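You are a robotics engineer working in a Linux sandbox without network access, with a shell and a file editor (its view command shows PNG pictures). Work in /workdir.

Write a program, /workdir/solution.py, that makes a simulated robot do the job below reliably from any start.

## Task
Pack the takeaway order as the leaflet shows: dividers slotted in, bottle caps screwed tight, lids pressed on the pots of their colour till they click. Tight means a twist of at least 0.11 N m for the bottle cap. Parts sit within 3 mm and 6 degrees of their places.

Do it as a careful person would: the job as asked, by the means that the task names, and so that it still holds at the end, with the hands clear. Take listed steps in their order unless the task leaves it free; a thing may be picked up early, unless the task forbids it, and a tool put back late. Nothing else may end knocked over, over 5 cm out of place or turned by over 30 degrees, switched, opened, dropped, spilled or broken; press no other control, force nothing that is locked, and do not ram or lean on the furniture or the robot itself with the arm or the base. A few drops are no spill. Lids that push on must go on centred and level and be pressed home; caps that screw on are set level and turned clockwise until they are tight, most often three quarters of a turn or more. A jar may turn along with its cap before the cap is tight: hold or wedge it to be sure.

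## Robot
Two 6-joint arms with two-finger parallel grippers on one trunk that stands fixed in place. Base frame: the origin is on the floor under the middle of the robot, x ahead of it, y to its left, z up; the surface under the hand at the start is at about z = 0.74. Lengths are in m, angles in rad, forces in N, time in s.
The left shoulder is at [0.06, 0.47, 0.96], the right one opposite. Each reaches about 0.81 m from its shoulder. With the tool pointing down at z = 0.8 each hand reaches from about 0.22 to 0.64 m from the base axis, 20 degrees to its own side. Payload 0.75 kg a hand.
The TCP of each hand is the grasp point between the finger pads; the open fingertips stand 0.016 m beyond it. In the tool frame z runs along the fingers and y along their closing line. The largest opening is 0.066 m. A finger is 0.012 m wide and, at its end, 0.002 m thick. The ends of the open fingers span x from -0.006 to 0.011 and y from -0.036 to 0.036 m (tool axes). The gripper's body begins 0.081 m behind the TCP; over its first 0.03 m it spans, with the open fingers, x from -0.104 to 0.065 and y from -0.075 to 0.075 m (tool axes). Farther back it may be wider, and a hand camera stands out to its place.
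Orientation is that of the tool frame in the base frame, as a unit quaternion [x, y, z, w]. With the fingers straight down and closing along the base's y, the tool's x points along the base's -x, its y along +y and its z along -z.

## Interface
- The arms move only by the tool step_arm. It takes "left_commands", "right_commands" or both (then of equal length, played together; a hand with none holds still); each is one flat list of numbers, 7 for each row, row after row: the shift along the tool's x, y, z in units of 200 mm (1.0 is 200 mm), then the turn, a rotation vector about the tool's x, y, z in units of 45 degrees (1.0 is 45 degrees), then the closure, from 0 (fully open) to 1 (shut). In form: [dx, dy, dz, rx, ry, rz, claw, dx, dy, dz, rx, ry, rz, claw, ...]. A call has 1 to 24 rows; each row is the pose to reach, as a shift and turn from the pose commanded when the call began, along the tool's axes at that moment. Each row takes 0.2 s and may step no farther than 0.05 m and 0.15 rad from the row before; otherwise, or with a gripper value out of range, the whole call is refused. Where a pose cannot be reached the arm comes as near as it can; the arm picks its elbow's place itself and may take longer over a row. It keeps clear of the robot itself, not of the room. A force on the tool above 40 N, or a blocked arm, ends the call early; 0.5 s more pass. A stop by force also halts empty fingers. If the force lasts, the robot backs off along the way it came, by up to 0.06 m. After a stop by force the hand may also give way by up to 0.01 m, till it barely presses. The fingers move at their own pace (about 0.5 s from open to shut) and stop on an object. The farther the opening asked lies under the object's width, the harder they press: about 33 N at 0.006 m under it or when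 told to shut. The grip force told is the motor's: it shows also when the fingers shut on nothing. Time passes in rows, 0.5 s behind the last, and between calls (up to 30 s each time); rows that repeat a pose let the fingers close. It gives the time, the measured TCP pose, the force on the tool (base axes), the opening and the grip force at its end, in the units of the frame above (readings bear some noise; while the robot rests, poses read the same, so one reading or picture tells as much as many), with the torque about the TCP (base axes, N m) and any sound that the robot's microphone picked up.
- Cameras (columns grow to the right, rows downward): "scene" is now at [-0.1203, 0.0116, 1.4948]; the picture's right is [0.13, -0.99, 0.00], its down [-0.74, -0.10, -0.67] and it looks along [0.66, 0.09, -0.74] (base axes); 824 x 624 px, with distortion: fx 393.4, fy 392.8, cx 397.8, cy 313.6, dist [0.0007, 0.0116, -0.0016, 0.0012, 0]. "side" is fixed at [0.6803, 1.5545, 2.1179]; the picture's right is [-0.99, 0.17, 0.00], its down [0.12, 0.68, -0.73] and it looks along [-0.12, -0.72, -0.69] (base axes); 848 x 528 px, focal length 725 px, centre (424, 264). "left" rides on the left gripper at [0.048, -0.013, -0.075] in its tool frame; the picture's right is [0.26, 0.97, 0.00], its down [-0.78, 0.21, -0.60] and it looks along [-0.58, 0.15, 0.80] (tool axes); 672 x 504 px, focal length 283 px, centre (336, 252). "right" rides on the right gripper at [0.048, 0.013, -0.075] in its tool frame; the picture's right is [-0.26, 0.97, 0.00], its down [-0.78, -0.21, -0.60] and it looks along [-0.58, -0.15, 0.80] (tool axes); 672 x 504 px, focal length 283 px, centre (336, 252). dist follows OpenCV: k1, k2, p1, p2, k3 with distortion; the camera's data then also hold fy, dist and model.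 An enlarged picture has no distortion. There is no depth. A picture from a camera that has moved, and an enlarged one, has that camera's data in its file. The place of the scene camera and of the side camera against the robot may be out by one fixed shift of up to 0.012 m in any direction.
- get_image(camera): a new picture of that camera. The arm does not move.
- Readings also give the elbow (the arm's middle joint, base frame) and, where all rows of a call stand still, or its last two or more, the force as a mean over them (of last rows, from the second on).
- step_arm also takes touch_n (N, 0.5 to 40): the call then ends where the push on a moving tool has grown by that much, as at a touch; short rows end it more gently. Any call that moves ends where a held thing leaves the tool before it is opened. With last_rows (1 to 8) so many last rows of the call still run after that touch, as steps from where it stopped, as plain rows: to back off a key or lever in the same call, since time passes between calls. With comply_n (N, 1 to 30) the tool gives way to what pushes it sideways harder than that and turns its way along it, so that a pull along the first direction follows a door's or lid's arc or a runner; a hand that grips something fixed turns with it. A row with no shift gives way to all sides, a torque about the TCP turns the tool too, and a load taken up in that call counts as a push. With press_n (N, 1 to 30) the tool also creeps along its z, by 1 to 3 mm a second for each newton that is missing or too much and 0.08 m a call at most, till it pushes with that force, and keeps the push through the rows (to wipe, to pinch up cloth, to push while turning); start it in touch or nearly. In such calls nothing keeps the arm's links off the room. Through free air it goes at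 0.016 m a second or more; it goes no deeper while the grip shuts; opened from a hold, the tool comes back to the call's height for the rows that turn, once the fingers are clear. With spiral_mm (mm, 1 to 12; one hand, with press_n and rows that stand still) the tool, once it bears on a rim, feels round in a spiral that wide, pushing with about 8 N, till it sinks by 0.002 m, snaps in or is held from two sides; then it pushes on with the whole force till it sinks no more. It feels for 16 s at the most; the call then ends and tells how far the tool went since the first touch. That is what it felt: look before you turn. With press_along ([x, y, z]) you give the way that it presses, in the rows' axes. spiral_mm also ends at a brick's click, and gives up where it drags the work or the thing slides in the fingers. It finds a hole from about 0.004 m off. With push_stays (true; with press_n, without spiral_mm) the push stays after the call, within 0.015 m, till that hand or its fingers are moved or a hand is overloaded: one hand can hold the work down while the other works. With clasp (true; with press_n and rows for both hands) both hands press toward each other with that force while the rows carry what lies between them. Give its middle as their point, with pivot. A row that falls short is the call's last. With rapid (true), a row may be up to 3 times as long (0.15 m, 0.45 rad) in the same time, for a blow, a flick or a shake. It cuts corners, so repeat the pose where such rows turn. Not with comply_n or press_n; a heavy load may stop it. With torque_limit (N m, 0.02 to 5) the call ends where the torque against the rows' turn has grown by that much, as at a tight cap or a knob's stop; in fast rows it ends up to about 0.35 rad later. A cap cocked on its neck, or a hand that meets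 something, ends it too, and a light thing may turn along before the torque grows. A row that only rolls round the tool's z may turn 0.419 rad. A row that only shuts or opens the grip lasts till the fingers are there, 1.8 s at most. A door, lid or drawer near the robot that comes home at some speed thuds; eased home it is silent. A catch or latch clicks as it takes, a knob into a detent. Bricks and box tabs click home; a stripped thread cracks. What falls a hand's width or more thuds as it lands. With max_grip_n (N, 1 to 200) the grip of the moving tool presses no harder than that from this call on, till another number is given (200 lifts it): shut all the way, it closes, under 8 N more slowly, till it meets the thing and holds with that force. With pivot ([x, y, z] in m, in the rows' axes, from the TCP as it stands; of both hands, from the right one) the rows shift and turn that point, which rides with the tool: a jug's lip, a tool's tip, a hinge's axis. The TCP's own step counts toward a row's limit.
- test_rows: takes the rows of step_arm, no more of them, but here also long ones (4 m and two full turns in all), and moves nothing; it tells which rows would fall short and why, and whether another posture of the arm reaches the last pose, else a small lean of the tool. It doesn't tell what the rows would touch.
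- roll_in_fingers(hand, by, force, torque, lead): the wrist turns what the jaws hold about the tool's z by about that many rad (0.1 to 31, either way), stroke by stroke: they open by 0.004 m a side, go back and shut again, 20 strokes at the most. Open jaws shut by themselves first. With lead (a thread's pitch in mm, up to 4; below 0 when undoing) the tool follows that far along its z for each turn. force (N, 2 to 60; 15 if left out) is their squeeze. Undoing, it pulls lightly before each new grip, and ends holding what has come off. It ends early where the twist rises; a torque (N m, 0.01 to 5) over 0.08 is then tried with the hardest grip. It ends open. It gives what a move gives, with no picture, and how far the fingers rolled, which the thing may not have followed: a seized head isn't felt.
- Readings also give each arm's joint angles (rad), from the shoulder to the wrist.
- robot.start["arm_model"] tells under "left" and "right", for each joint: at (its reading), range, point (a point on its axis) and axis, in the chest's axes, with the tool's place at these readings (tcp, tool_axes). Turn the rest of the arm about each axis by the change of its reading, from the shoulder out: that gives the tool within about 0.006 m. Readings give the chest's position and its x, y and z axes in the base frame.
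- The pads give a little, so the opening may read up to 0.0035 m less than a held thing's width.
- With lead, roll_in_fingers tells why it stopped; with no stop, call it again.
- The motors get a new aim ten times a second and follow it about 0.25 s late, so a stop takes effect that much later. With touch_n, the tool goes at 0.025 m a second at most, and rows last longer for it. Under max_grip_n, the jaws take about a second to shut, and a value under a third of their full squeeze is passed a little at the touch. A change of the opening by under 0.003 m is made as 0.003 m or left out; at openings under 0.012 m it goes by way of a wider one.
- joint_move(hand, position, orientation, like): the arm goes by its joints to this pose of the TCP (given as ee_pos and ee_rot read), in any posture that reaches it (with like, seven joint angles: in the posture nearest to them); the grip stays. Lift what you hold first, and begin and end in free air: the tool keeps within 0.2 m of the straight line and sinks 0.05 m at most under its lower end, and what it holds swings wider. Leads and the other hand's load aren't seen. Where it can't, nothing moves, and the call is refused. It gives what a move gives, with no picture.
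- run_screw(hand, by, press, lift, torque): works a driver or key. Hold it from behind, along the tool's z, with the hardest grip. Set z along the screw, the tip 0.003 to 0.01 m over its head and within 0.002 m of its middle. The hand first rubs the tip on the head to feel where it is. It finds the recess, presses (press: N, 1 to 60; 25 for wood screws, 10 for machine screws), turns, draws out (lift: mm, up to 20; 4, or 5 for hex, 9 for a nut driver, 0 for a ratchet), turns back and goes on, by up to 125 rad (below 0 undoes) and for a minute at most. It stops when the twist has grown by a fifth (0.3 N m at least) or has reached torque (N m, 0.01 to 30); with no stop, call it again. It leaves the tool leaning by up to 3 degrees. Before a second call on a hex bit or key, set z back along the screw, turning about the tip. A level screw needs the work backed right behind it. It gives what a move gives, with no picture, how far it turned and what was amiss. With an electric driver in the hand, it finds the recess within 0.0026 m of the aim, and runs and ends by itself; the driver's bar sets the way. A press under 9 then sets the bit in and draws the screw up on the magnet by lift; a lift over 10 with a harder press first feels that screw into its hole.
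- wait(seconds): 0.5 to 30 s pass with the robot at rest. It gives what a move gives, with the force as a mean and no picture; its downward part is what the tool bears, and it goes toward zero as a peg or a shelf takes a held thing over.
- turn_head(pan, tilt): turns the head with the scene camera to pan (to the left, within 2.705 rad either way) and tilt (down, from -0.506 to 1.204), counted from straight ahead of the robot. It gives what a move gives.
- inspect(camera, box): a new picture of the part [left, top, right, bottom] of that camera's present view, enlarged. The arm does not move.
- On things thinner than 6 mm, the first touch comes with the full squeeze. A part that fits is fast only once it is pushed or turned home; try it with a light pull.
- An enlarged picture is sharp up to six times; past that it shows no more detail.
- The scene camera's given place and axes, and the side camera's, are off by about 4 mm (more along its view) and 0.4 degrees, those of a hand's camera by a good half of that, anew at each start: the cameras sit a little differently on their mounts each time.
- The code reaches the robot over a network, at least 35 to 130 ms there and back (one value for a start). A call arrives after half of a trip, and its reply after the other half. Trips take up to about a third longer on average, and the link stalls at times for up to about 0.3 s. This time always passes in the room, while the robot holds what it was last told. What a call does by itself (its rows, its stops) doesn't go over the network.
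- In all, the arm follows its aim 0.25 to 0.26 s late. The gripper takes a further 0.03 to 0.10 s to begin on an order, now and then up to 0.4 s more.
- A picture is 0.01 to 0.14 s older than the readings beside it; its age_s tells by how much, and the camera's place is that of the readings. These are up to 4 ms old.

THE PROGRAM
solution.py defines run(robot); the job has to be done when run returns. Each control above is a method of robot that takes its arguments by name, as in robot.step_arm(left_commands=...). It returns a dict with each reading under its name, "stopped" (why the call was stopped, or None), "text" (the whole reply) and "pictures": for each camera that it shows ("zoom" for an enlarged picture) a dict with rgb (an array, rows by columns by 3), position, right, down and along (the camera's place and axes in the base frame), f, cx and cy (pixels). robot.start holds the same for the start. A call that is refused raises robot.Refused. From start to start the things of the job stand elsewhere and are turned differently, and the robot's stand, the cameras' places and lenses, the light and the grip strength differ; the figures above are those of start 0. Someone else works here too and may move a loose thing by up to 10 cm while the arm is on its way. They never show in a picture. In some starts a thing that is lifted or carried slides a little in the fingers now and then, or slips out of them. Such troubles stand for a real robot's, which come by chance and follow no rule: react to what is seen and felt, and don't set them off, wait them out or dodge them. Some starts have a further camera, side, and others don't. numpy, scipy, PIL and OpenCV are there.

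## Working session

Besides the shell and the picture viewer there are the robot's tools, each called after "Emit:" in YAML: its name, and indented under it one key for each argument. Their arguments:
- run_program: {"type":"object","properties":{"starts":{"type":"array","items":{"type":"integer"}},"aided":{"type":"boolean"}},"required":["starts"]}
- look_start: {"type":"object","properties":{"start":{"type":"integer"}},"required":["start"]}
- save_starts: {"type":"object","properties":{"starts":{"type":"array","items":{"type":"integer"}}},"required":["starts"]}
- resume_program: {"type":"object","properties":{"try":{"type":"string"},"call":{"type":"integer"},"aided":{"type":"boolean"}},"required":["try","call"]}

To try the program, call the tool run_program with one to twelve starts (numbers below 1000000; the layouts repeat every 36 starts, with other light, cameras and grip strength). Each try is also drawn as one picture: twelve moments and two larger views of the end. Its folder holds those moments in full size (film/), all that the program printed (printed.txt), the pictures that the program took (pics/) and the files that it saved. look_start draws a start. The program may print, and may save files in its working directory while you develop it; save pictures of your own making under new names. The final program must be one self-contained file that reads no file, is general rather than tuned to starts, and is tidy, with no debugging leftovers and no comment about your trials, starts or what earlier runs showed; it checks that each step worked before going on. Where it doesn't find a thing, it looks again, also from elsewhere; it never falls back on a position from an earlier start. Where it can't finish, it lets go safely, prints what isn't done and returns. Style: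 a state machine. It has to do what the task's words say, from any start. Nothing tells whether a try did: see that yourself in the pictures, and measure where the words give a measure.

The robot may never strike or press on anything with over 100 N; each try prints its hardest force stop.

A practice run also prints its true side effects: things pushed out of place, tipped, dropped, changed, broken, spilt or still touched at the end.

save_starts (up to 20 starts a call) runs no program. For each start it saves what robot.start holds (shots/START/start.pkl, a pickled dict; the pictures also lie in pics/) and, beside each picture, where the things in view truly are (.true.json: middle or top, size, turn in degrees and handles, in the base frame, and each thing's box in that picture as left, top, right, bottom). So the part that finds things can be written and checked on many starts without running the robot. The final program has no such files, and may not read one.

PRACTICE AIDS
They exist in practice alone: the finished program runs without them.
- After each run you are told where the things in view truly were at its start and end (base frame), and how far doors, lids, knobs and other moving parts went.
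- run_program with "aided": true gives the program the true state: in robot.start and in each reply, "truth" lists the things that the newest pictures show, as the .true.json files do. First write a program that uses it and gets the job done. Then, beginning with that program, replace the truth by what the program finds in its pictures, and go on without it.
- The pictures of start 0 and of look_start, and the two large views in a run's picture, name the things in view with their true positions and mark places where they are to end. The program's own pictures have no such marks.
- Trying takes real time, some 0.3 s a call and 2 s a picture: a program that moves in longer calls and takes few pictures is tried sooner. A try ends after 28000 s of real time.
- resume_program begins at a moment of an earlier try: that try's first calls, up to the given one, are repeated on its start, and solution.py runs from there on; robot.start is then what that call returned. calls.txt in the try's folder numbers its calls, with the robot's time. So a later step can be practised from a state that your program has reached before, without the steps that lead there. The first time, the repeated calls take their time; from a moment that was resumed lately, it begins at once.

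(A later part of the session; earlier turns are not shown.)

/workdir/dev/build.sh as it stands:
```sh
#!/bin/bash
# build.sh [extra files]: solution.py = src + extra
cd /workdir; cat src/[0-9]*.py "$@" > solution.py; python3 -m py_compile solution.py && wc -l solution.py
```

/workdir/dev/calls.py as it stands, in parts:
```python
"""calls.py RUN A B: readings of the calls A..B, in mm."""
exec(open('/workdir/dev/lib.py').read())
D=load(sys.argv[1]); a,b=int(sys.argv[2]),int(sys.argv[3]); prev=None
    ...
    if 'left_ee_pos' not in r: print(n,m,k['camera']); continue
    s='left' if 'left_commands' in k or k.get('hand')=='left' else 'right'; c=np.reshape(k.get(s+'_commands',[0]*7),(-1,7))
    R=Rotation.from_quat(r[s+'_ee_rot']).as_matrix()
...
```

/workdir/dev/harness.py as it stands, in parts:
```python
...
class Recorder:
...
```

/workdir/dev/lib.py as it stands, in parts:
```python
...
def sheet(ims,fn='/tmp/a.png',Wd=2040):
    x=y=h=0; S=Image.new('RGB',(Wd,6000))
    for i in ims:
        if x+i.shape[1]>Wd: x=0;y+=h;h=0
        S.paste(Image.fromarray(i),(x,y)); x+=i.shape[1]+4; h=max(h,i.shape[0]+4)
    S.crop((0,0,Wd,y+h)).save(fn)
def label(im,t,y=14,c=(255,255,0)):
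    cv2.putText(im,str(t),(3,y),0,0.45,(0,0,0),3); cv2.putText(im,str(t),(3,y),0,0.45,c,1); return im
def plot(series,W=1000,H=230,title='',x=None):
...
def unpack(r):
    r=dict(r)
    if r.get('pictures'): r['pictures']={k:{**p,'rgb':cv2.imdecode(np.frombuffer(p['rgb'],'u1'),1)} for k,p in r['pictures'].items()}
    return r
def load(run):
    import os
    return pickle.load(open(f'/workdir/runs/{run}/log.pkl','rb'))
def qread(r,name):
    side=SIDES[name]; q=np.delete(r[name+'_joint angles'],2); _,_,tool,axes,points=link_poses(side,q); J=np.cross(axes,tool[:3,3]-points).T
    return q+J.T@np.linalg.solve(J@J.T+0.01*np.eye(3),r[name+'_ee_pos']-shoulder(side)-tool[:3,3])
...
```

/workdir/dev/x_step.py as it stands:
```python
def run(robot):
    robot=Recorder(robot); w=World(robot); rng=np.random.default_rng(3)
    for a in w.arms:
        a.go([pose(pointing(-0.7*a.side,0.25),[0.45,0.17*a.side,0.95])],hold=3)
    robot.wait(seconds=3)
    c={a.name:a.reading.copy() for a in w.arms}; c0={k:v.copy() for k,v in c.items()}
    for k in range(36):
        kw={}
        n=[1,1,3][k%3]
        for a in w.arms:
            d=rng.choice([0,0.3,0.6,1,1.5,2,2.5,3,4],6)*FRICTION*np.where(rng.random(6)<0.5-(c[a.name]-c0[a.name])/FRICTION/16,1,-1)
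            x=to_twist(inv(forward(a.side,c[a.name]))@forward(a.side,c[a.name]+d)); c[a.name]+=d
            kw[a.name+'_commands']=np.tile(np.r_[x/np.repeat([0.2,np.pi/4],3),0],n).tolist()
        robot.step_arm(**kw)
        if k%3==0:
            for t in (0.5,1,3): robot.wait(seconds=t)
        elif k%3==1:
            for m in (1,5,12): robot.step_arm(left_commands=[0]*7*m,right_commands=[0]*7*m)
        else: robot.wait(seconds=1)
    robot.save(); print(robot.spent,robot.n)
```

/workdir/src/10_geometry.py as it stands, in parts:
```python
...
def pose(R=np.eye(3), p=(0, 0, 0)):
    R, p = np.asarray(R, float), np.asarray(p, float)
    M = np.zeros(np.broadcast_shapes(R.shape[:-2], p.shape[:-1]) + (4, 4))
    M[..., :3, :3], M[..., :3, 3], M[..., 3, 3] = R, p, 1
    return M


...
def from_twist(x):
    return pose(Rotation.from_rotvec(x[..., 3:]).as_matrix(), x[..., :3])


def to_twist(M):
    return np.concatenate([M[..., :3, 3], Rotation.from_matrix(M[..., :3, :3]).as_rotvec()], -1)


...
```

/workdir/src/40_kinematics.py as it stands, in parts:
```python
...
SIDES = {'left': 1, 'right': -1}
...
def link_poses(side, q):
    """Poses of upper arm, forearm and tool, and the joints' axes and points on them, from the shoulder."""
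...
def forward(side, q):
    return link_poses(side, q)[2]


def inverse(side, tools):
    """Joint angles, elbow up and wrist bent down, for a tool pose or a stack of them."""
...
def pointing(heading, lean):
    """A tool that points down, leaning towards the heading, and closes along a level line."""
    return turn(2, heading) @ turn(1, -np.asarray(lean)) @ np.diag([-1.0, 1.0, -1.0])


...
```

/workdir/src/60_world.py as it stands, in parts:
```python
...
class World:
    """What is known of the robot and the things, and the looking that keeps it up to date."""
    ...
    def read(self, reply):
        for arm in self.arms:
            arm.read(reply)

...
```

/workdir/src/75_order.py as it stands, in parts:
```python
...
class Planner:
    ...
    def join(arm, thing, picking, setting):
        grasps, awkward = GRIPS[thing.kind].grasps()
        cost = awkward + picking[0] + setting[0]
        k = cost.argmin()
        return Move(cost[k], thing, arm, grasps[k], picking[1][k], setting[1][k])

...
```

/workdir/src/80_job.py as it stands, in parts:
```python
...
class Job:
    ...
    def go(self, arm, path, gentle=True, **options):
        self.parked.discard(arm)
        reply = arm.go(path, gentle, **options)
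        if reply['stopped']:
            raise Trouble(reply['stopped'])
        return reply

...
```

```bash
cd /workdir && cat > dev/joints.py <<'E'
exec(open('/workdir/dev/lib.py').read())
D=load(sys.argv[1]); a,b=int(sys.argv[2]),int(sys.argv[3]); name=sys.argv[4]; side=SIDES[name]; C=None
for n in range(a,b+1):
    m,k,r=D['log'][n-D['first']]
    if name+'_commands' not in k: continue
    q=qread(r,name); c=np.reshape(k[name+'_commands'],(-1,7))
    if C is None or len(c)>8: C=forward(side,q); qc=q; q0=q; print(n,'reset'); continue
    C=C@from_twist(c[-1,:6]*np.repeat([0.2,np.pi/4],3)); qn=inverse(side,C)
    f=lambda v:' '.join('%6.1f'%x for x in v*1000)
    print(n,len(c),'dcmd',f(qn-qc),'| dq',f(q-q0),'| lag',f(qn-q)); qc=qn; q0=q
E
python3 dev/joints.py 010_start6 38 89 right;  python3 dev/joints.py 010_start9 38 61 left
```

```text
39 reset
40 1 dcmd   -0.9  -30.3  -14.1   -2.2   -3.3    0.2 | dq    0.4   -6.2   -0.7   -5.5   -4.7   -4.0 | lag   -1.3  -24.1  -13.3    3.3    1.4    4.2
42 2 dcmd   -1.2   74.0   22.1   -6.9  -52.6   20.2 | dq   -1.0   48.5   12.1   -5.0  -55.7   16.0 | lag   -1.5    1.4   -3.4    1.4    4.6    8.4
43 2 dcmd   -0.1   62.4    5.9  -11.3  -61.1   24.4 | dq   -2.4   58.5    5.8  -16.3  -55.9   35.0 | lag    0.8    5.2   -3.3    6.4   -0.6   -2.2
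44 1 dcmd    4.6    4.3  -14.3    5.0   -5.3  -15.1 | dq    2.0    8.3   -3.9    7.1   -3.6  -16.0 | lag    3.3    1.2  -13.8    4.3   -2.3   -1.3
45 1 dcmd    0.0    0.0    0.0   -0.0    0.0    0.0 | dq   -0.9   -1.1   -0.4   -1.6   -1.6   -5.0 | lag    4.2    2.3  -13.3    5.9   -0.7    3.7
46 3 dcmd   -0.2 -104.4   -8.3   16.0   95.4  -33.7 | dq    3.6  -84.6   -5.1   12.4   85.2  -28.0 | lag    0.3  -17.5  -16.5    9.5    9.5   -2.0
48 3 dcmd   -0.4 -100.3  -27.9   15.7  124.4  -35.4 | dq    2.3 -102.1  -24.5   21.3  123.0  -33.0 | lag   -2.4  -15.8  -19.9    3.9   10.9   -4.3
49 reset
51 1 dcmd   -6.4    7.7   45.6  -12.8  -58.1   27.0 | dq   -3.8    3.6   42.0   -8.2  -57.8   23.0 | lag   -2.6    4.1    3.6   -4.5   -0.3    4.0
52 1 dcmd    3.6    4.0  -24.2   -1.6   11.5   -5.1 | dq   -0.1    7.2  -19.0   -4.0   10.9   -3.0 | lag    1.1    1.0   -1.6   -2.1    0.3    2.0
53 1 dcmd    1.2  -29.9   14.1    3.8   -6.0    5.1 | dq    0.1   -0.2    5.2    0.1   -6.8    3.0 | lag    2.2  -28.8    7.3    1.6    1.0    4.0
54 1 dcmd    1.0   -3.1    3.8    2.4    6.0   -5.0 | dq    2.7   -1.0    6.0   -0.1   -1.4    2.0 | lag    0.5  -30.8    5.2    4.2    8.4   -3.0
58 1 dcmd   -8.6   43.1  -31.5   16.3    8.6  -15.4 | dq   -6.8    3.3  -11.3   16.1   11.0  -14.0 | lag   -1.4    8.9  -15.0    4.4    6.1   -4.4
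59 1 dcmd    3.6    8.7   -4.7   -0.0   -7.8   -1.5 | dq    0.7   12.2   -6.7    0.2   -1.8    0.0 | lag    1.6    5.4  -13.0    4.2    0.1   -5.9
60 1 dcmd    0.0   12.2   25.7   -8.2  -22.2   14.1 | dq    0.2    7.8   14.1    0.1  -25.9    2.0 | lag    1.4    9.9   -1.4   -4.1    3.7    6.3
61 3 dcmd   -0.1   47.9    9.4  -15.7  -48.6   27.3 | dq   -1.2   49.7    0.7  -21.2  -46.6   22.0 | lag    2.5    8.1    7.3    1.4    1.8   11.6
62 1 dcmd    1.5    5.3    3.6    3.8   -5.3    8.4 | dq    2.0    4.8   -0.1   -2.2   -5.5   16.0 | lag    1.9    8.5   10.9    7.4    2.0    4.0
63 1 dcmd    0.0   -0.0    0.0    0.0   -0.0    0.0 | dq    0.6   10.8    0.9    0.3    1.5    0.0 | lag    1.3   -2.2   10.0    7.1    0.5    4.0
64 3 dcmd   -0.6  -90.4  -27.0   15.8   78.1  -32.1 | dq   -0.0  -57.7  -17.3   19.0   76.7  -28.0 | lag    0.7  -35.0    0.2    3.8    2.0   -0.1
66 2 dcmd   -0.2  -27.9  -20.2   10.2   40.0  -16.5 | dq   -0.1  -31.5  -13.7    9.0   35.6  -17.0 | lag    0.6  -31.4   -6.3    5.0    6.4    0.4
67 reset
69 1 dcmd   -1.6   67.7    9.4  -16.4  -42.3    3.3 | dq   -2.2   44.8   18.7   -5.1  -54.6    5.0 | lag    0.7   22.9   -9.3  -11.3   12.3   -1.7
71 2 dcmd   -0.2   53.5   13.5   17.2  -56.8  -30.2 | dq   -1.6   57.6    9.4   17.2  -55.6  -37.0 | lag    2.0   18.8   -5.3  -11.3   11.1    5.1
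72 1 dcmd    3.6  -28.7  -14.5   -2.6   -1.3   12.9 | dq    0.4  -11.2   -1.3    2.1   -0.5    7.0 | lag    5.2    1.3  -18.4  -16.0   10.3   11.0
73 2 dcmd    1.1   98.3   25.1   31.6  -82.2  -42.9 | dq   -0.6   78.5    9.5   31.8  -74.3  -40.0 | lag    6.9   21.0   -2.8  -16.3    2.4    8.1
74 1 dcmd    2.5    3.4  -14.1   -3.7   -7.9   -0.0 | dq    2.4    5.4   -0.5   -8.8  -14.4    4.0 | lag    7.0   19.0  -16.4  -11.1    8.8    4.1
75 1 dcmd    0.0    0.0    0.0    0.0    0.0    0.0 | dq    1.7    1.0   -0.3    4.8   -5.0   -2.0 | lag    5.3   18.0  -16.1  -15.9   13.8    6.1
76 3 dcmd    0.9 -122.6  -16.1  -46.3  112.0   56.6 | dq    0.3 -103.7  -11.0  -50.9  108.4   54.0 | lag    5.9   -0.9  -21.1  -11.4   17.4    8.7
78 2 dcmd    0.1  -31.8   -8.3  -11.2   39.3   13.8 | dq   -0.5  -34.3   -8.7  -10.3   41.9   12.0 | lag    6.6    1.7  -20.7  -12.3   14.7   10.4
79 reset
81 1 dcmd    2.2   10.8   39.2    5.5  -56.5    4.6 | dq    2.8   19.7    6.8   -0.1  -39.5    7.0 | lag   -0.7   -8.9   32.4    5.6  -17.0   -2.4
82 1 dcmd   -3.7  -25.9   18.3    2.7  -10.9   -5.2 | dq   -0.4   -0.2   24.4    7.2  -15.6   -8.0 | lag   -3.9  -34.6   26.3    1.1  -12.3    0.5
83 1 dcmd   -0.1   -9.2  -17.6   -4.6    5.7    5.8 | dq   -0.2   -0.4  -11.8   -2.0    8.5    5.0 | lag   -3.7  -43.3   20.4   -1.5  -15.1    1.3
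87 1 dcmd   -0.0   -1.5   18.4   -0.8  -16.4    2.5 | dq   -0.3   -2.4    4.3   -0.1   -7.0    2.0 | lag   -3.4  -42.4   34.6   -2.1  -24.5    1.7
88 1 dcmd    0.1   50.9   12.8   -2.1  -30.9    3.6 | dq    0.2   10.6   25.5   -4.9  -48.9    5.0 | lag   -3.6   -2.0   21.9    0.7   -6.4    0.4
89 3 dcmd    0.0   48.0   10.7   -0.1  -39.2    6.2 | dq    3.2   34.7    5.3   -2.9  -29.6   12.0 | lag   -6.8   11.3   27.3    3.5  -16.0   -5.4
38 reset
39 reset
41 1 dcmd   -4.9    0.1   43.5   12.2  -37.5   -7.6 | dq   -0.3    0.5   28.2    7.9  -35.0   -5.0 | lag   -4.6   -0.3   15.3    4.3   -2.4   -2.6
43 2 dcmd   -0.8   23.7   18.1    5.1  -37.0   -5.0 | dq   -5.0   22.6   24.5    7.0  -40.3  -10.0 | lag   -0.4    0.8    9.0    2.4    0.9    2.4
44 1 dcmd    4.6    1.0  -15.8   -3.9    9.7    6.5 | dq   -0.2    3.7  -11.5   -0.0   12.1    0.0 | lag    4.4   -1.9    4.7   -1.4   -1.6    8.9
45 1 dcmd    4.3  -26.5   13.1   -2.0   -8.0    5.2 | dq    4.4    0.5   -0.1    0.4    1.7    3.0 | lag    4.3  -28.9   17.9   -3.8  -11.3   11.1
46 1 dcmd    0.0   -3.3    4.7   -2.4  -10.2    2.1 | dq    2.4   -4.3   17.2   -5.5  -22.2    6.0 | lag    1.9  -27.8    5.3   -0.6    0.7    7.2
47 2 dcmd   -4.9   62.4    0.0    5.4  -41.1   -9.5 | dq    0.7   32.8    2.6   -1.8  -37.3   -2.0 | lag   -3.6    1.8    2.7    6.5   -3.1   -0.4
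48 1 dcmd    0.0   -0.0    0.0    0.0   -0.0    0.0 | dq   -0.2    3.0   -0.7   -0.0   -0.2    0.0 | lag   -3.4   -1.2    3.4    6.6   -3.0   -0.4
49 3 dcmd   -0.3  -69.9  -22.3   -5.3   69.0   10.2 | dq   -1.2  -37.6  -21.7    1.6   66.7    7.0 | lag   -2.6  -33.6    2.8   -0.3   -0.6    2.9
51 3 dcmd   -0.2  -48.3  -50.0   -1.5   94.2    8.8 | dq   -1.0  -48.0  -57.8   -1.7  104.8    3.0 | lag   -1.7  -33.9   10.7   -0.1  -11.2    8.6
52 reset
54 1 dcmd    8.9   55.9  -19.1  -30.0  -32.6   18.1 | dq    6.4   25.7   -5.9  -23.2  -26.9   14.0 | lag    2.5   30.1  -13.2   -6.8   -5.7    4.1
55 1 dcmd   -3.6    4.2   13.9   -3.9   -6.0   -4.9 | dq    0.5    4.5    6.7   -6.8  -16.4    0.0 | lag   -1.6   29.8   -5.9   -3.8    4.7   -0.8
59 1 dcmd   -1.5    3.3    9.1    5.6  -15.7   -5.7 | dq   -0.4    5.7    1.5   -0.1   -4.9    0.0 | lag   -2.8   27.5    1.7    1.9   -6.1   -6.5
60 1 dcmd   -1.2   17.7    8.3    7.8  -29.1  -10.9 | dq   -3.6   11.5   15.4    8.8  -35.3  -14.0 | lag   -0.3   33.7   -5.4    0.9    0.0   -3.5
61 3 dcmd    4.5   58.4    8.4    7.1  -55.9  -11.5 | dq    0.1   19.8   -1.1   17.0  -29.7  -15.0 | lag    4.1   72.3    4.1   -9.0  -26.3    0.0
```

```bash
cd /workdir && cat dev/x_step.py; python3 - <<'E'
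exec(open('/workdir/dev/lib.py').read())
L=load('007_start5')['log']; print(len(L))
name='left' if 'left_commands' in L[-1][1] else 'right'; side=SIDES[name]; C=None; Q=[];QC=[];T=[]
for n,(m,k,r) in enumerate(L):
    if name+'_commands' not in k: continue
    q=qread(r,name); c=np.reshape(k[name+'_commands'],(-1,7))
    if C is None or len(c)>8: C=forward(side,q); continue
    C=C@from_twist(c[-1,:6]*np.repeat([0.2,np.pi/4],3)); Q.append(q); QC.append(inverse(side,C)); T.append(len(c))
Q,QC=np.array(Q)*1e3,np.array(QC)*1e3; print(len(Q),T)
sheet([plot([Q[:,j]-Q[0,j],QC[:,j]-Q[0,j]],W=1000,H=200,title='j%d'%j) for j in range(6)],Wd=2010)
E
```

```text
def run(robot):
    robot=Recorder(robot); w=World(robot); rng=np.random.default_rng(3)
    for a in w.arms:
        a.go([pose(pointing(-0.7*a.side,0.25),[0.45,0.17*a.side,0.95])],hold=3)
    robot.wait(seconds=3)
    c={a.name:a.reading.copy() for a in w.arms}; c0={k:v.copy() for k,v in c.items()}
    for k in range(36):
        kw={}
        n=[1,1,3][k%3]
        for a in w.arms:
            d=rng.choice([0,0.3,0.6,1,1.5,2,2.5,3,4],6)*FRICTION*np.where(rng.random(6)<0.5-(c[a.name]-c0[a.name])/FRICTION/16,1,-1)
            x=to_twist(inv(forward(a.side,c[a.name]))@forward(a.side,c[a.name]+d)); c[a.name]+=d
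            kw[a.name+'_commands']=np.tile(np.r_[x/np.repeat([0.2,np.pi/4],3),0],n).tolist()
        robot.step_arm(**kw)
        if k%3==0:
            for t in (0.5,1,3): robot.wait(seconds=t)
        elif k%3==1:
            for m in (1,5,12): robot.step_arm(left_commands=[0]*7*m,right_commands=[0]*7*m)
        else: robot.wait(seconds=1)
    robot.save(); print(robot.spent,robot.n)
124
60 [1, 1, 1, 5, 3, 1, 1, 1, 5, 3, 1, 1, 1, 5, 3, 1, 1, 1, 5, 3, 1, 1, 1, 5, 3, 1, 1, 1, 5, 3, 1, 1, 1, 5, 3, 1, 1, 1, 5, 3, 1, 1, 1, 5, 3, 1, 1, 1, 5, 3, 1, 1, 1, 5, 3, 1, 1, 1, 5, 3]
```

View /tmp/a.png

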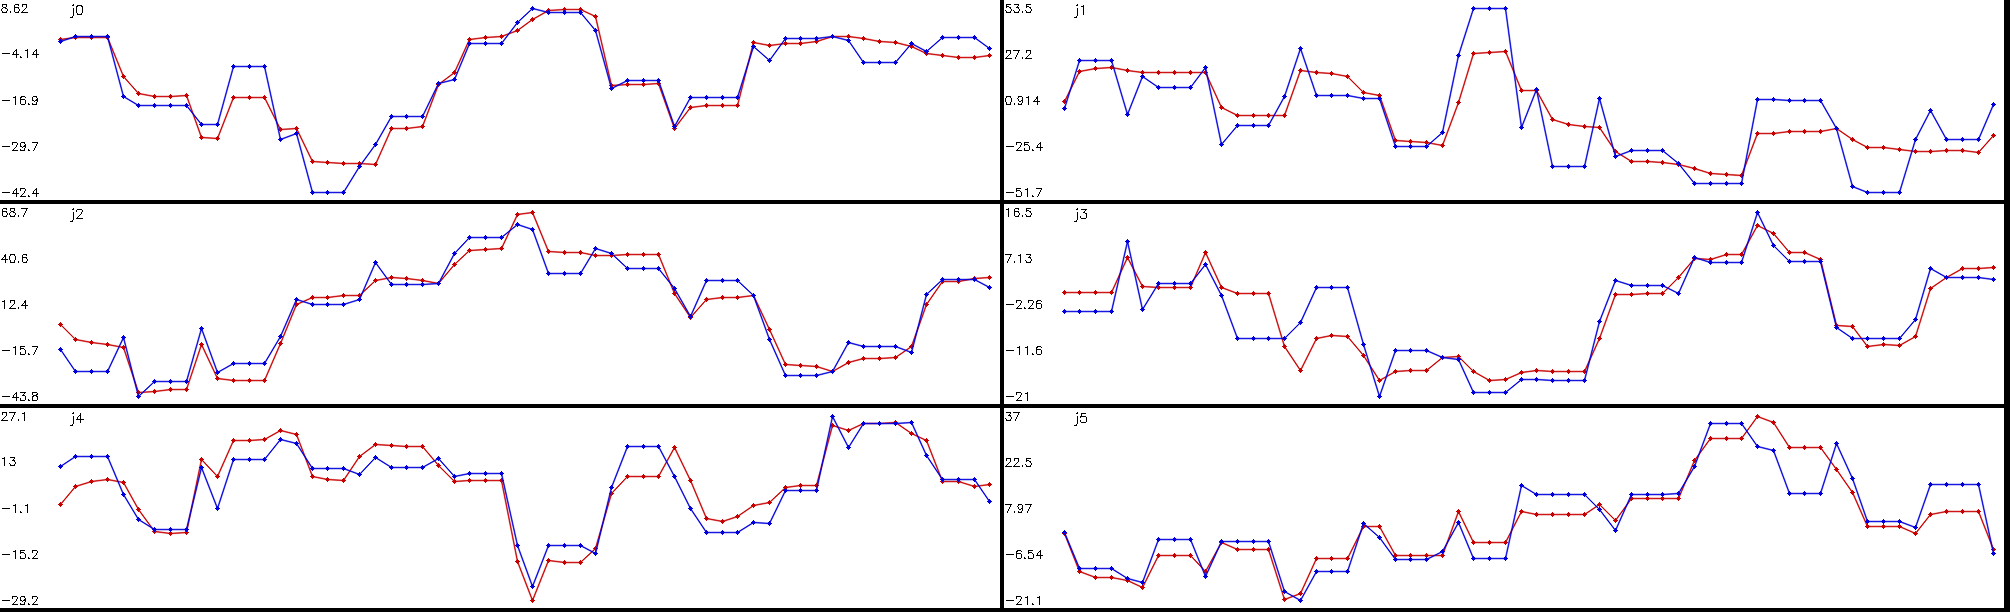

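```bash
cd /workdir && python3 - <<'E'
exec(open('/workdir/dev/lib.py').read())
D=load('010_start9'); ims=[]
for n in (37,42,53,56,57,58):
    ims.append(label(list(unpack(D['log'][n][2])['pictures'].values())[0]['rgb'].copy(),n))
sheet(ims,Wd=2200)
E
```

```text
(no output)
```

View /tmp/a.png

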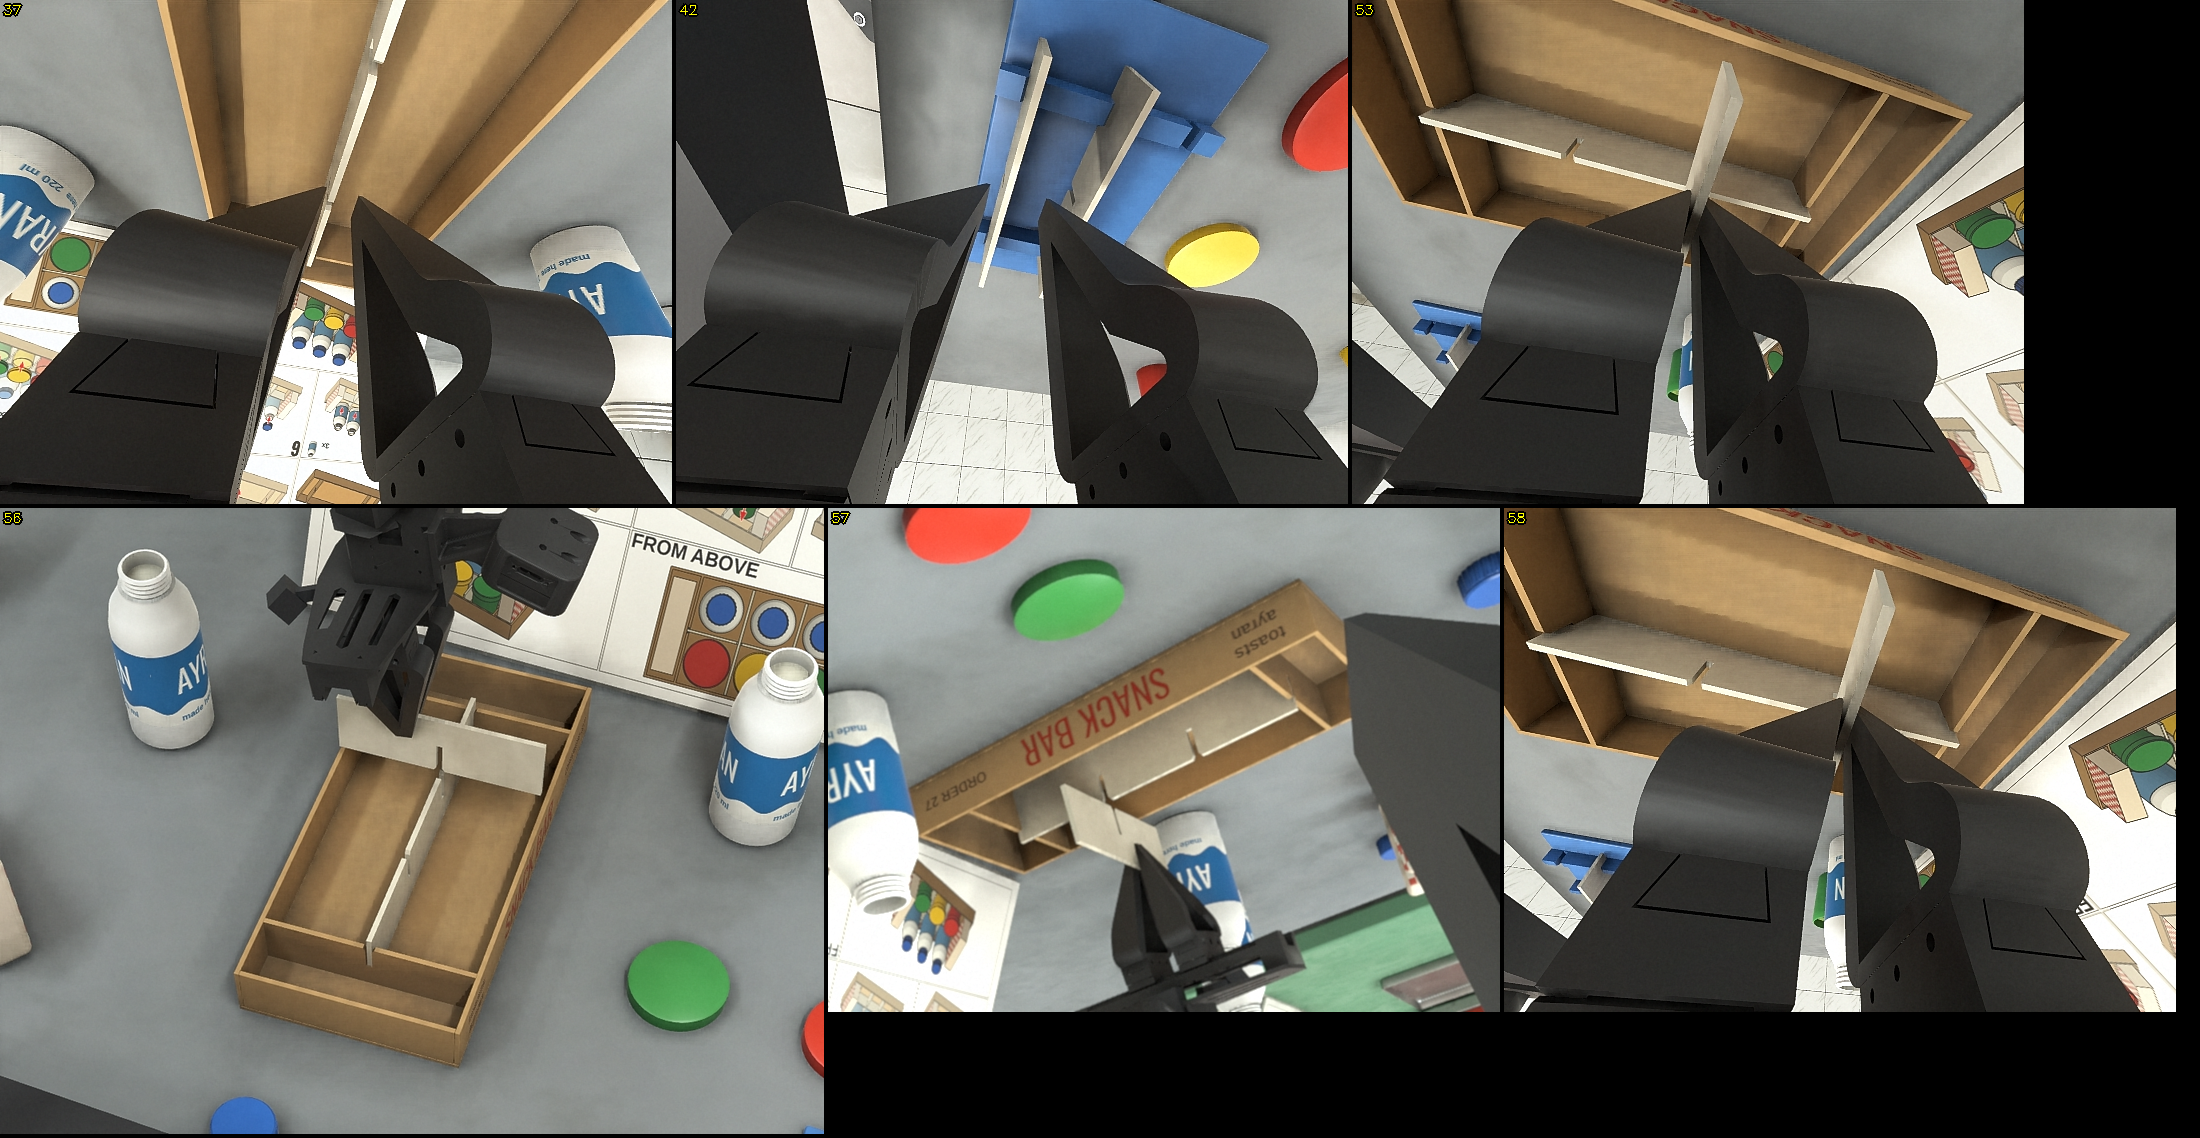

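```bash
cd /workdir && cat > dev/x_prof.py <<'E'
def run(robot):
    robot=Recorder(robot); w=World(robot); rng=np.random.default_rng(3)
    w.arms[0].go([pose(pointing(-0.7,0.1),[0.40,0.20,0.93])],hold=3)
    w.arms[1].go([pose(pointing(1.4,0.5),[0.48,-0.06,0.93])],hold=3)
    c={a.name:a.reading.copy() for a in w.arms}; c0={k:v.copy() for k,v in c.items()}; out=[]
    P=[[1,0],[1,1,0],[1,1,2/3,1/3,0],[1,1,*np.linspace(1,0,9)[1:]]]
    for k in range(112):
        kw={}; p=k%4; wrist=(k//4)%2; rec=[]
        for a in w.arms:
            away=rng.choice([-1,1],6)*np.array([14,45,35,25,25,20])*1e-3
            tgt=c0[a.name]+rng.uniform(-4e-3,4e-3,6)
            if wrist: away[:3]=0; tgt[:3]=c[a.name][:3]
            S=inv(forward(a.side,c[a.name])); c[a.name]=tgt
            kw[a.name+'_commands']=np.ravel([np.r_[to_twist(S@forward(a.side,tgt+f*away))/np.repeat([0.2,np.pi/4],3),0] for f in P[p]]).tolist()
            rec.append((away,tgt))
        try: w.read(robot.step_arm(**kw))
        except robot.Refused as e: print(e); break
        out.append((p,wrist,[(aw,t,a.reading) for (aw,t),a in zip(rec,w.arms)]))
    pickle.dump(out,open('prof.pkl','wb'))
E
sed -i 's/\[14,45,35,25,25,20\]/[14,40,30,25,25,20]/' dev/x_prof.py; dev/build.sh dev/harness.py dev/x_prof.py
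```

```text
1744 solution.py
```

Emit:
run_program:
  starts: [5]
  aided: true

```text
start 5: the program ran to its end; ended at 184 s after 114 calls; force stops 0; side effects: none; picture: runs/011_start5/film.png
truly, at the start (base frame, m): takeaway carrier middle [0.368, 0.169, 0.757], turned 15.0 degrees; long divider middle [0.314, -0.222, 0.766], turned -97.0 degrees; short divider middle [0.234, -0.213, 0.766], turned -97.0 degrees; short divider middle [0.274, -0.217, 0.766], turned -97.0 degrees; ayran bottle middle [0.528, 0.333, 0.8], turned 36.0 degrees; ayran bottle middle [0.362, 0.598, 0.8], turned -150.0 degrees; ayran bottle middle [0.588, 0.137, 0.8], turned -47.0 degrees; relish pot middle [0.509, -0.21, 0.766], turned 21.0 degrees; mustard pot middle [0.55, -0.028, 0.766], turned -10.0 degrees; herb dip pot middle [0.339, -0.396, 0.766], turned 95.0 degrees; wrapped toast middle [0.306, 0.358, 0.78], turned -81.0 degrees; wrapped toast middle [0.643, 0.392, 0.78], turned -155.0 degrees; bottle cap middle [0.467, 0.467, 0.747], turned -122.0 degrees; bottle cap middle [0.392, 0.467, 0.747], turned 150.0 degrees; bottle cap middle [0.56, 0.544, 0.747], turned -142.0 degrees; red pot lid middle [0.26, -0.038, 0.745], turned 162.0 degrees
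truly, at the end (base frame, m): takeaway carrier middle [0.368, 0.169, 0.757], turned 15.0 degrees; long divider middle [0.314, -0.222, 0.766], turned -97.0 degrees; short divider middle [0.234, -0.213, 0.766], turned -97.0 degrees; short divider middle [0.274, -0.217, 0.766], turned -97.0 degrees; ayran bottle middle [0.528, 0.333, 0.8], turned 36.0 degrees; ayran bottle middle [0.362, 0.598, 0.8], turned -150.0 degrees; ayran bottle middle [0.588, 0.137, 0.8], turned -47.0 degrees; relish pot middle [0.509, -0.21, 0.766], turned 21.0 degrees; mustard pot middle [0.55, -0.028, 0.766], turned -10.0 degrees; herb dip pot middle [0.339, -0.396, 0.766], turned 95.0 degrees; wrapped toast middle [0.306, 0.358, 0.78], turned -81.0 degrees; wrapped toast middle [0.643, 0.392, 0.78], turned -155.0 degrees; bottle cap middle [0.467, 0.467, 0.747], turned -122.0 degrees; bottle cap middle [0.392, 0.467, 0.747], turned 150.0 degrees; bottle cap middle [0.56, 0.544, 0.747], turned -142.0 degrees; red pot lid middle [0.26, -0.038, 0.745], turned 162.0 degrees
```

```bash
cd /workdir && python3 - <<'E'
exec(open('/workdir/dev/lib.py').read())
O=pickle.load(open('runs/011_start5/prof.pkl','rb'))
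for arm in (0,1):
    aw=np.array([o[2][arm][0] for o in O]); lag=np.array([o[2][arm][1]-o[2][arm][2] for o in O])*1e3; p=np.array([o[0] for o in O]); wr=np.array([o[1] for o in O]); t=np.arange(len(O))/len(O)
    print('arm',arm)
    for j in range(6):
        s=-np.sign(aw[:,j]); ok=s!=0
        A=np.c_[np.ones(len(O)),t,*[s*(p==k) for k in range(4)]][ok]; x=np.linalg.lstsq(A,lag[ok,j],rcond=None)[0]; r=lag[ok,j]-A@x
        print(j,'off %.1f drift %.1f'%tuple(x[:2]),' lag by profile',x[2:].round(1),'sd',[(round(float(r[(p[ok]==k)&(wr[ok]==0)].std()),1),round(float(r[(p[ok]==k)&(wr[ok]==1)].std()),1) if j>2 else 0) for k in range(4)])
    q=np.array([o[2][arm][2] for o in O])*1e3; dq=np.diff(q,axis=0)[wr[1:]==1]; print('big joints move in wrist-only calls',dq[:,:3].std(0))
E
```

```text
arm 0
0 off -0.2 drift 0.7  lag by profile [4.1 2.7 2.2 2.2] sd [(1.1, 0), (2.5, 0), (2.0, 0), (1.6, 0)]
1 off -14.4 drift -2.2  lag by profile [12.8 13.4 13.1 14.4] sd [(1.9, 0), (2.9, 0), (1.8, 0), (1.9, 0)]
2 off 12.6 drift 0.5  lag by profile [4.9 9.6 6.2 4.8] sd [(5.0, 0), (3.9, 0), (3.3, 0), (3.5, 0)]
3 off -2.5 drift 0.7  lag by profile [3.6 3.8 3.1 3.1] sd [(2.4, 2.1), (2.2, 1.9), (2.9, 2.8), (2.2, 2.6)]
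4 off -2.9 drift 0.4  lag by profile [5.  3.5 3.3 2.9] sd [(3.4, 2.9), (4.5, 3.6), (2.9, 3.0), (3.1, 2.7)]
5 off 3.1 drift -0.0  lag by profile [2.8 2.8 2.2 2.4] sd [(3.4, 3.5), (4.7, 2.9), (3.4, 2.1), (2.8, 2.7)]
big joints move in wrist-only calls [0.8152 1.9893 1.9578]
arm 1
0 off 2.1 drift 0.5  lag by profile [2.3 2.1 2.  3.3] sd [(1.7, 0), (1.9, 0), (1.1, 0), (1.4, 0)]
1 off -18.0 drift 4.7  lag by profile [11.5 14.3 17.1 15.7] sd [(3.0, 0), (3.1, 0), (2.6, 0), (1.8, 0)]
2 off 9.9 drift -9.6  lag by profile [4.1 5.7 6.9 4.4] sd [(5.7, 0), (6.5, 0), (5.1, 0), (3.7, 0)]
3 off 2.3 drift -0.8  lag by profile [4.9 4.1 4.1 4. ] sd [(3.2, 1.4), (2.3, 2.7), (2.2, 2.9), (2.1, 4.0)]
4 off -5.4 drift 4.0  lag by profile [3.6 4.7 2.8 3.4] sd [(3.6, 4.0), (5.0, 2.8), (3.6, 4.1), (3.1, 4.7)]
5 off -3.4 drift 3.0  lag by profile [3.  1.7 3.  2.6] sd [(3.9, 1.9), (3.1, 1.9), (2.9, 3.2), (2.3, 2.9)]
big joints move in wrist-only calls [1.0749 1.6403 2.5552]
```

```bash
cd /workdir && python3 - <<'E'
exec(open('/workdir/dev/lib.py').read())
O=pickle.load(open('runs/011_start5/prof.pkl','rb')); ims=[]
for arm in (0,1):
    aw=np.array([o[2][arm][0] for o in O]); tg=np.array([o[2][arm][1] for o in O]); q=np.array([o[2][arm][2] for o in O]); lag=(tg-q)*1e3; p=np.array([o[0] for o in O]); wr=np.array([o[1] for o in O]); t=np.arange(len(O))/len(O)
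    R=np.zeros_like(lag)
    for j in range(6):
        s=-np.sign(aw[:,j])
        for i in range(1,len(s)):
            if s[i]==0: s[i]=s[i-1]
        A=np.c_[np.ones(len(O)),s]; x=np.linalg.lstsq(A,lag[:,j],rcond=None)[0]; R[:,j]=lag[:,j]-A@x
        if arm==0 or j in(2,4): ims.append(plot([R[:,j],s*2.],W=1000,H=170,title='arm%d j%d'%(arm,j)))
    print(np.corrcoef(R.T).round(2)); print('autocorr',[round(float(np.corrcoef(R[1:,j],R[:-1,j])[0,1]),2) for j in range(6)])
    _,_,tool,axes,points=link_poses([1,-1][arm],q[0]); J=np.cross(axes,tool[:3,3]-points).T
    print('tool sd',(R@J.T).std(0),'rot sd',(R@axes).std(0),'indep',np.sqrt((J**2)@R.var(0)))
sheet(ims,Wd=2010)
E
```

```text
[[ 1.    0.03  0.16 -0.4  -0.23  0.55]
 [ 0.03  1.   -0.5  -0.07  0.33 -0.12]
 [ 0.16 -0.5   1.    0.02 -0.52  0.25]
 [-0.4  -0.07  0.02  1.    0.04 -0.67]
 [-0.23  0.33 -0.52  0.04  1.   -0.21]
 [ 0.55 -0.12  0.25 -0.67 -0.21  1.  ]]
autocorr [0.41, 0.4, 0.54, 0.06, 0.08, 0.13]
tool sd [1.0048 0.877  1.2009] rot sd [2.9833 3.4167 2.4977] indep [1.2854 1.1846 1.7243]
[[ 1.    0.09 -0.13 -0.32 -0.07  0.31]
 [ 0.09  1.   -0.55 -0.16  0.33  0.25]
 [-0.13 -0.55  1.    0.31 -0.57 -0.4 ]
 [-0.32 -0.16  0.31  1.   -0.31 -0.66]
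 [-0.07  0.33 -0.57 -0.31  1.    0.36]
 [ 0.31  0.25 -0.4  -0.66  0.36  1.  ]]
autocorr [0.29, 0.35, 0.37, -0.04, 0.14, 0.07]
tool sd [0.969  0.9528 1.8222] rot sd [3.3584 3.9584 2.412 ] indep [1.4699 1.1748 2.8338]
```

View /tmp/a.png

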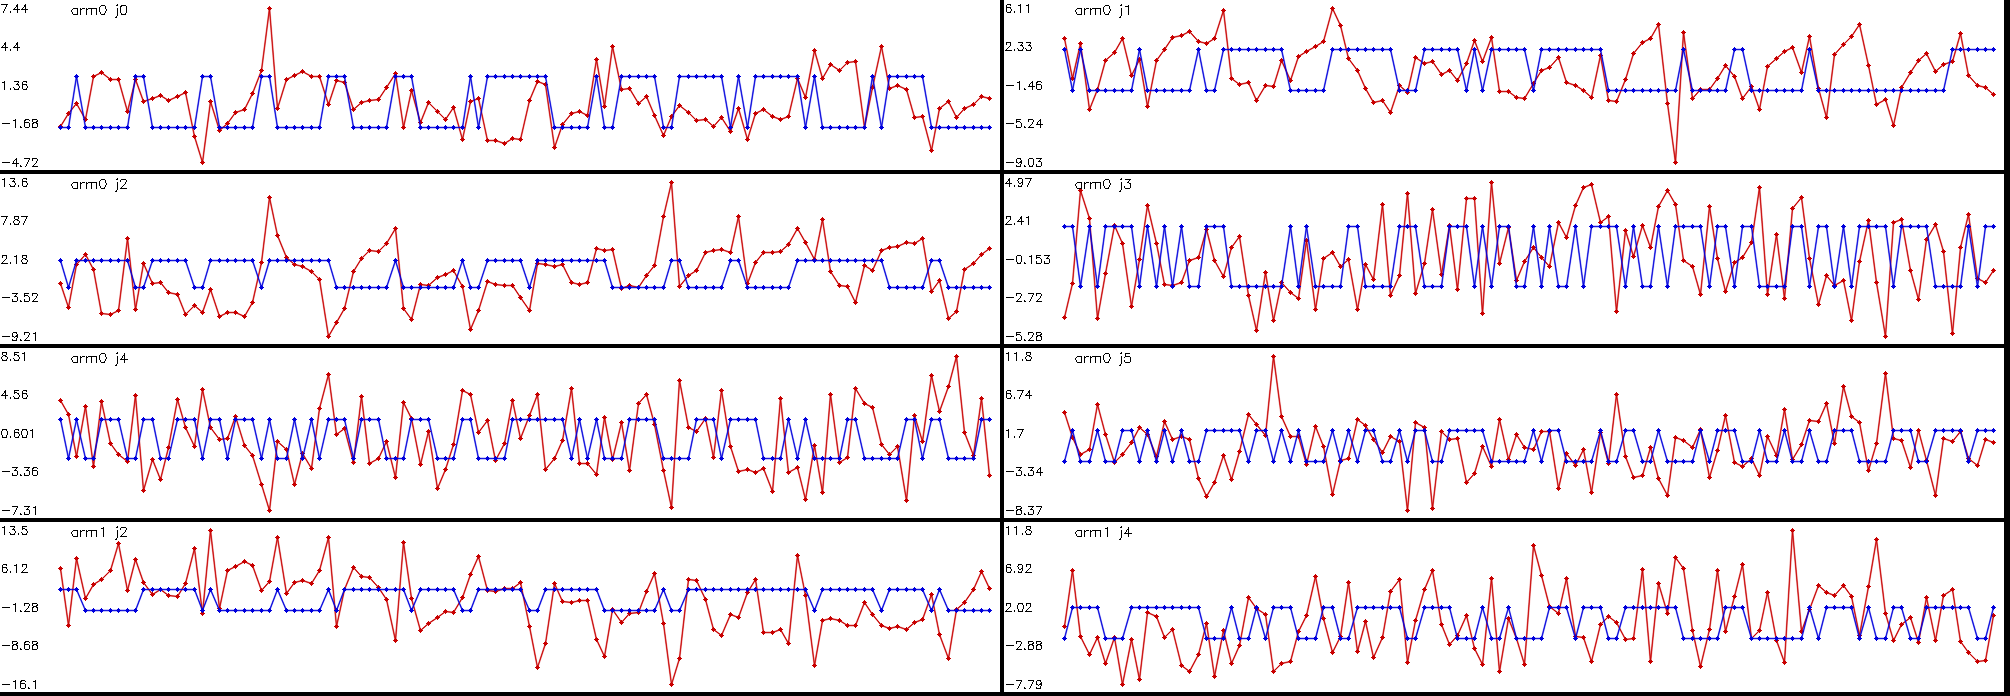

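```bash
cd /workdir && python3 - <<'E'
exec(open('/workdir/dev/lib.py').read())
O=pickle.load(open('runs/011_start5/prof.pkl','rb')); L=load if 0 else None
for arm in (0,1):
    aw=np.array([o[2][arm][0] for o in O]); tg=np.array([o[2][arm][1] for o in O]); q=np.array([o[2][arm][2] for o in O]); lag=(tg-q)*1e3; p=np.array([o[0] for o in O]); wr=np.array([o[1] for o in O]); t=np.arange(len(O))/len(O)
    S=-np.sign(aw); Sp=S.copy()
    for i in range(1,len(S)): Sp[i]=np.where(S[i]==0,Sp[i-1],S[i])
    d=(tg-tg.mean(0))*1e3; dprev=np.r_[d[:1],d[:-1]]
    for j in range(6):
        out=[]
        for name,A in (('own',np.c_[Sp[:,j]]),('+signs',np.c_[Sp[:,j],S]),('+tgt',np.c_[Sp[:,j],d]),('+prev',np.c_[Sp[:,j],dprev]),('+prevlag',np.c_[Sp[:,j],np.r_[lag[:1],lag[:-1]]])):
            A=np.c_[np.ones(len(O)),t,A]; x=np.linalg.lstsq(A,lag[:,j],rcond=None)[0]; r=lag[:,j]-A@x; out.append('%s %.1f'%(name,np.sqrt((r**2).sum()/(len(r)-A.shape[1]))))
            if name=='+signs': xs=x[3:].round(1)
        print(arm,j,out,xs)
E
```

```text
0 0 ['own 2.0', '+signs 1.8', '+tgt 2.0', '+prev 1.9', '+prevlag 1.9'] [ 1.8  0.1  0.3  0.1 -0.1 -0.1]
0 1 ['own 2.6', '+signs 2.0', '+tgt 2.5', '+prev 2.6', '+prevlag 2.4'] [-0.   3.2  0.1  0.   0.2  0.2]
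0 2 ['own 4.0', '+signs 3.4', '+tgt 4.0', '+prev 4.0', '+prevlag 3.9'] [-0.1 -0.6  4.3 -0.1 -0.7 -0.4]
0 3 ['own 2.5', '+signs 2.5', '+tgt 2.5', '+prev 2.6', '+prevlag 2.6'] [ 0.7 -0.5 -0.   1.7  0.3 -0.5]
0 4 ['own 3.5', '+signs 3.6', '+tgt 3.5', '+prev 3.5', '+prevlag 3.5'] [ 0.1  0.1 -0.3 -0.1  1.8  0. ]
0 5 ['own 3.5', '+signs 3.5', '+tgt 3.5', '+prev 3.4', '+prevlag 3.4'] [-0.3  0.7  0.4  0.2 -0.6  1.3]
1 0 ['own 1.5', '+signs 1.4', '+tgt 1.5', '+prev 1.4', '+prevlag 1.5'] [ 0.9 -0.1  0.1 -0.2 -0.3  0.3]
1 1 ['own 3.1', '+signs 2.7', '+tgt 3.1', '+prev 3.0', '+prevlag 2.9'] [ 0.8  2.5  0.8 -0.4  0.2 -0.4]
1 2 ['own 5.0', '+signs 4.5', '+tgt 5.0', '+prev 5.0', '+prevlag 5.0'] [-1.2 -0.1  4.3  0.7 -0.6  0.8]
1 3 ['own 3.0', '+signs 3.0', '+tgt 3.0', '+prev 2.9', '+prevlag 3.0'] [ 0.1  0.3 -0.   2.1  0.4 -0.5]
1 4 ['own 4.1', '+signs 4.2', '+tgt 4.1', '+prev 4.2', '+prevlag 4.2'] [ 0.9  0.   0.3 -0.4  1.8 -0.5]
1 5 ['own 3.1', '+signs 3.1', '+tgt 3.1', '+prev 3.2', '+prevlag 3.2'] [-0.3  0.   0.3 -0.5 -0.3  1.3]
```

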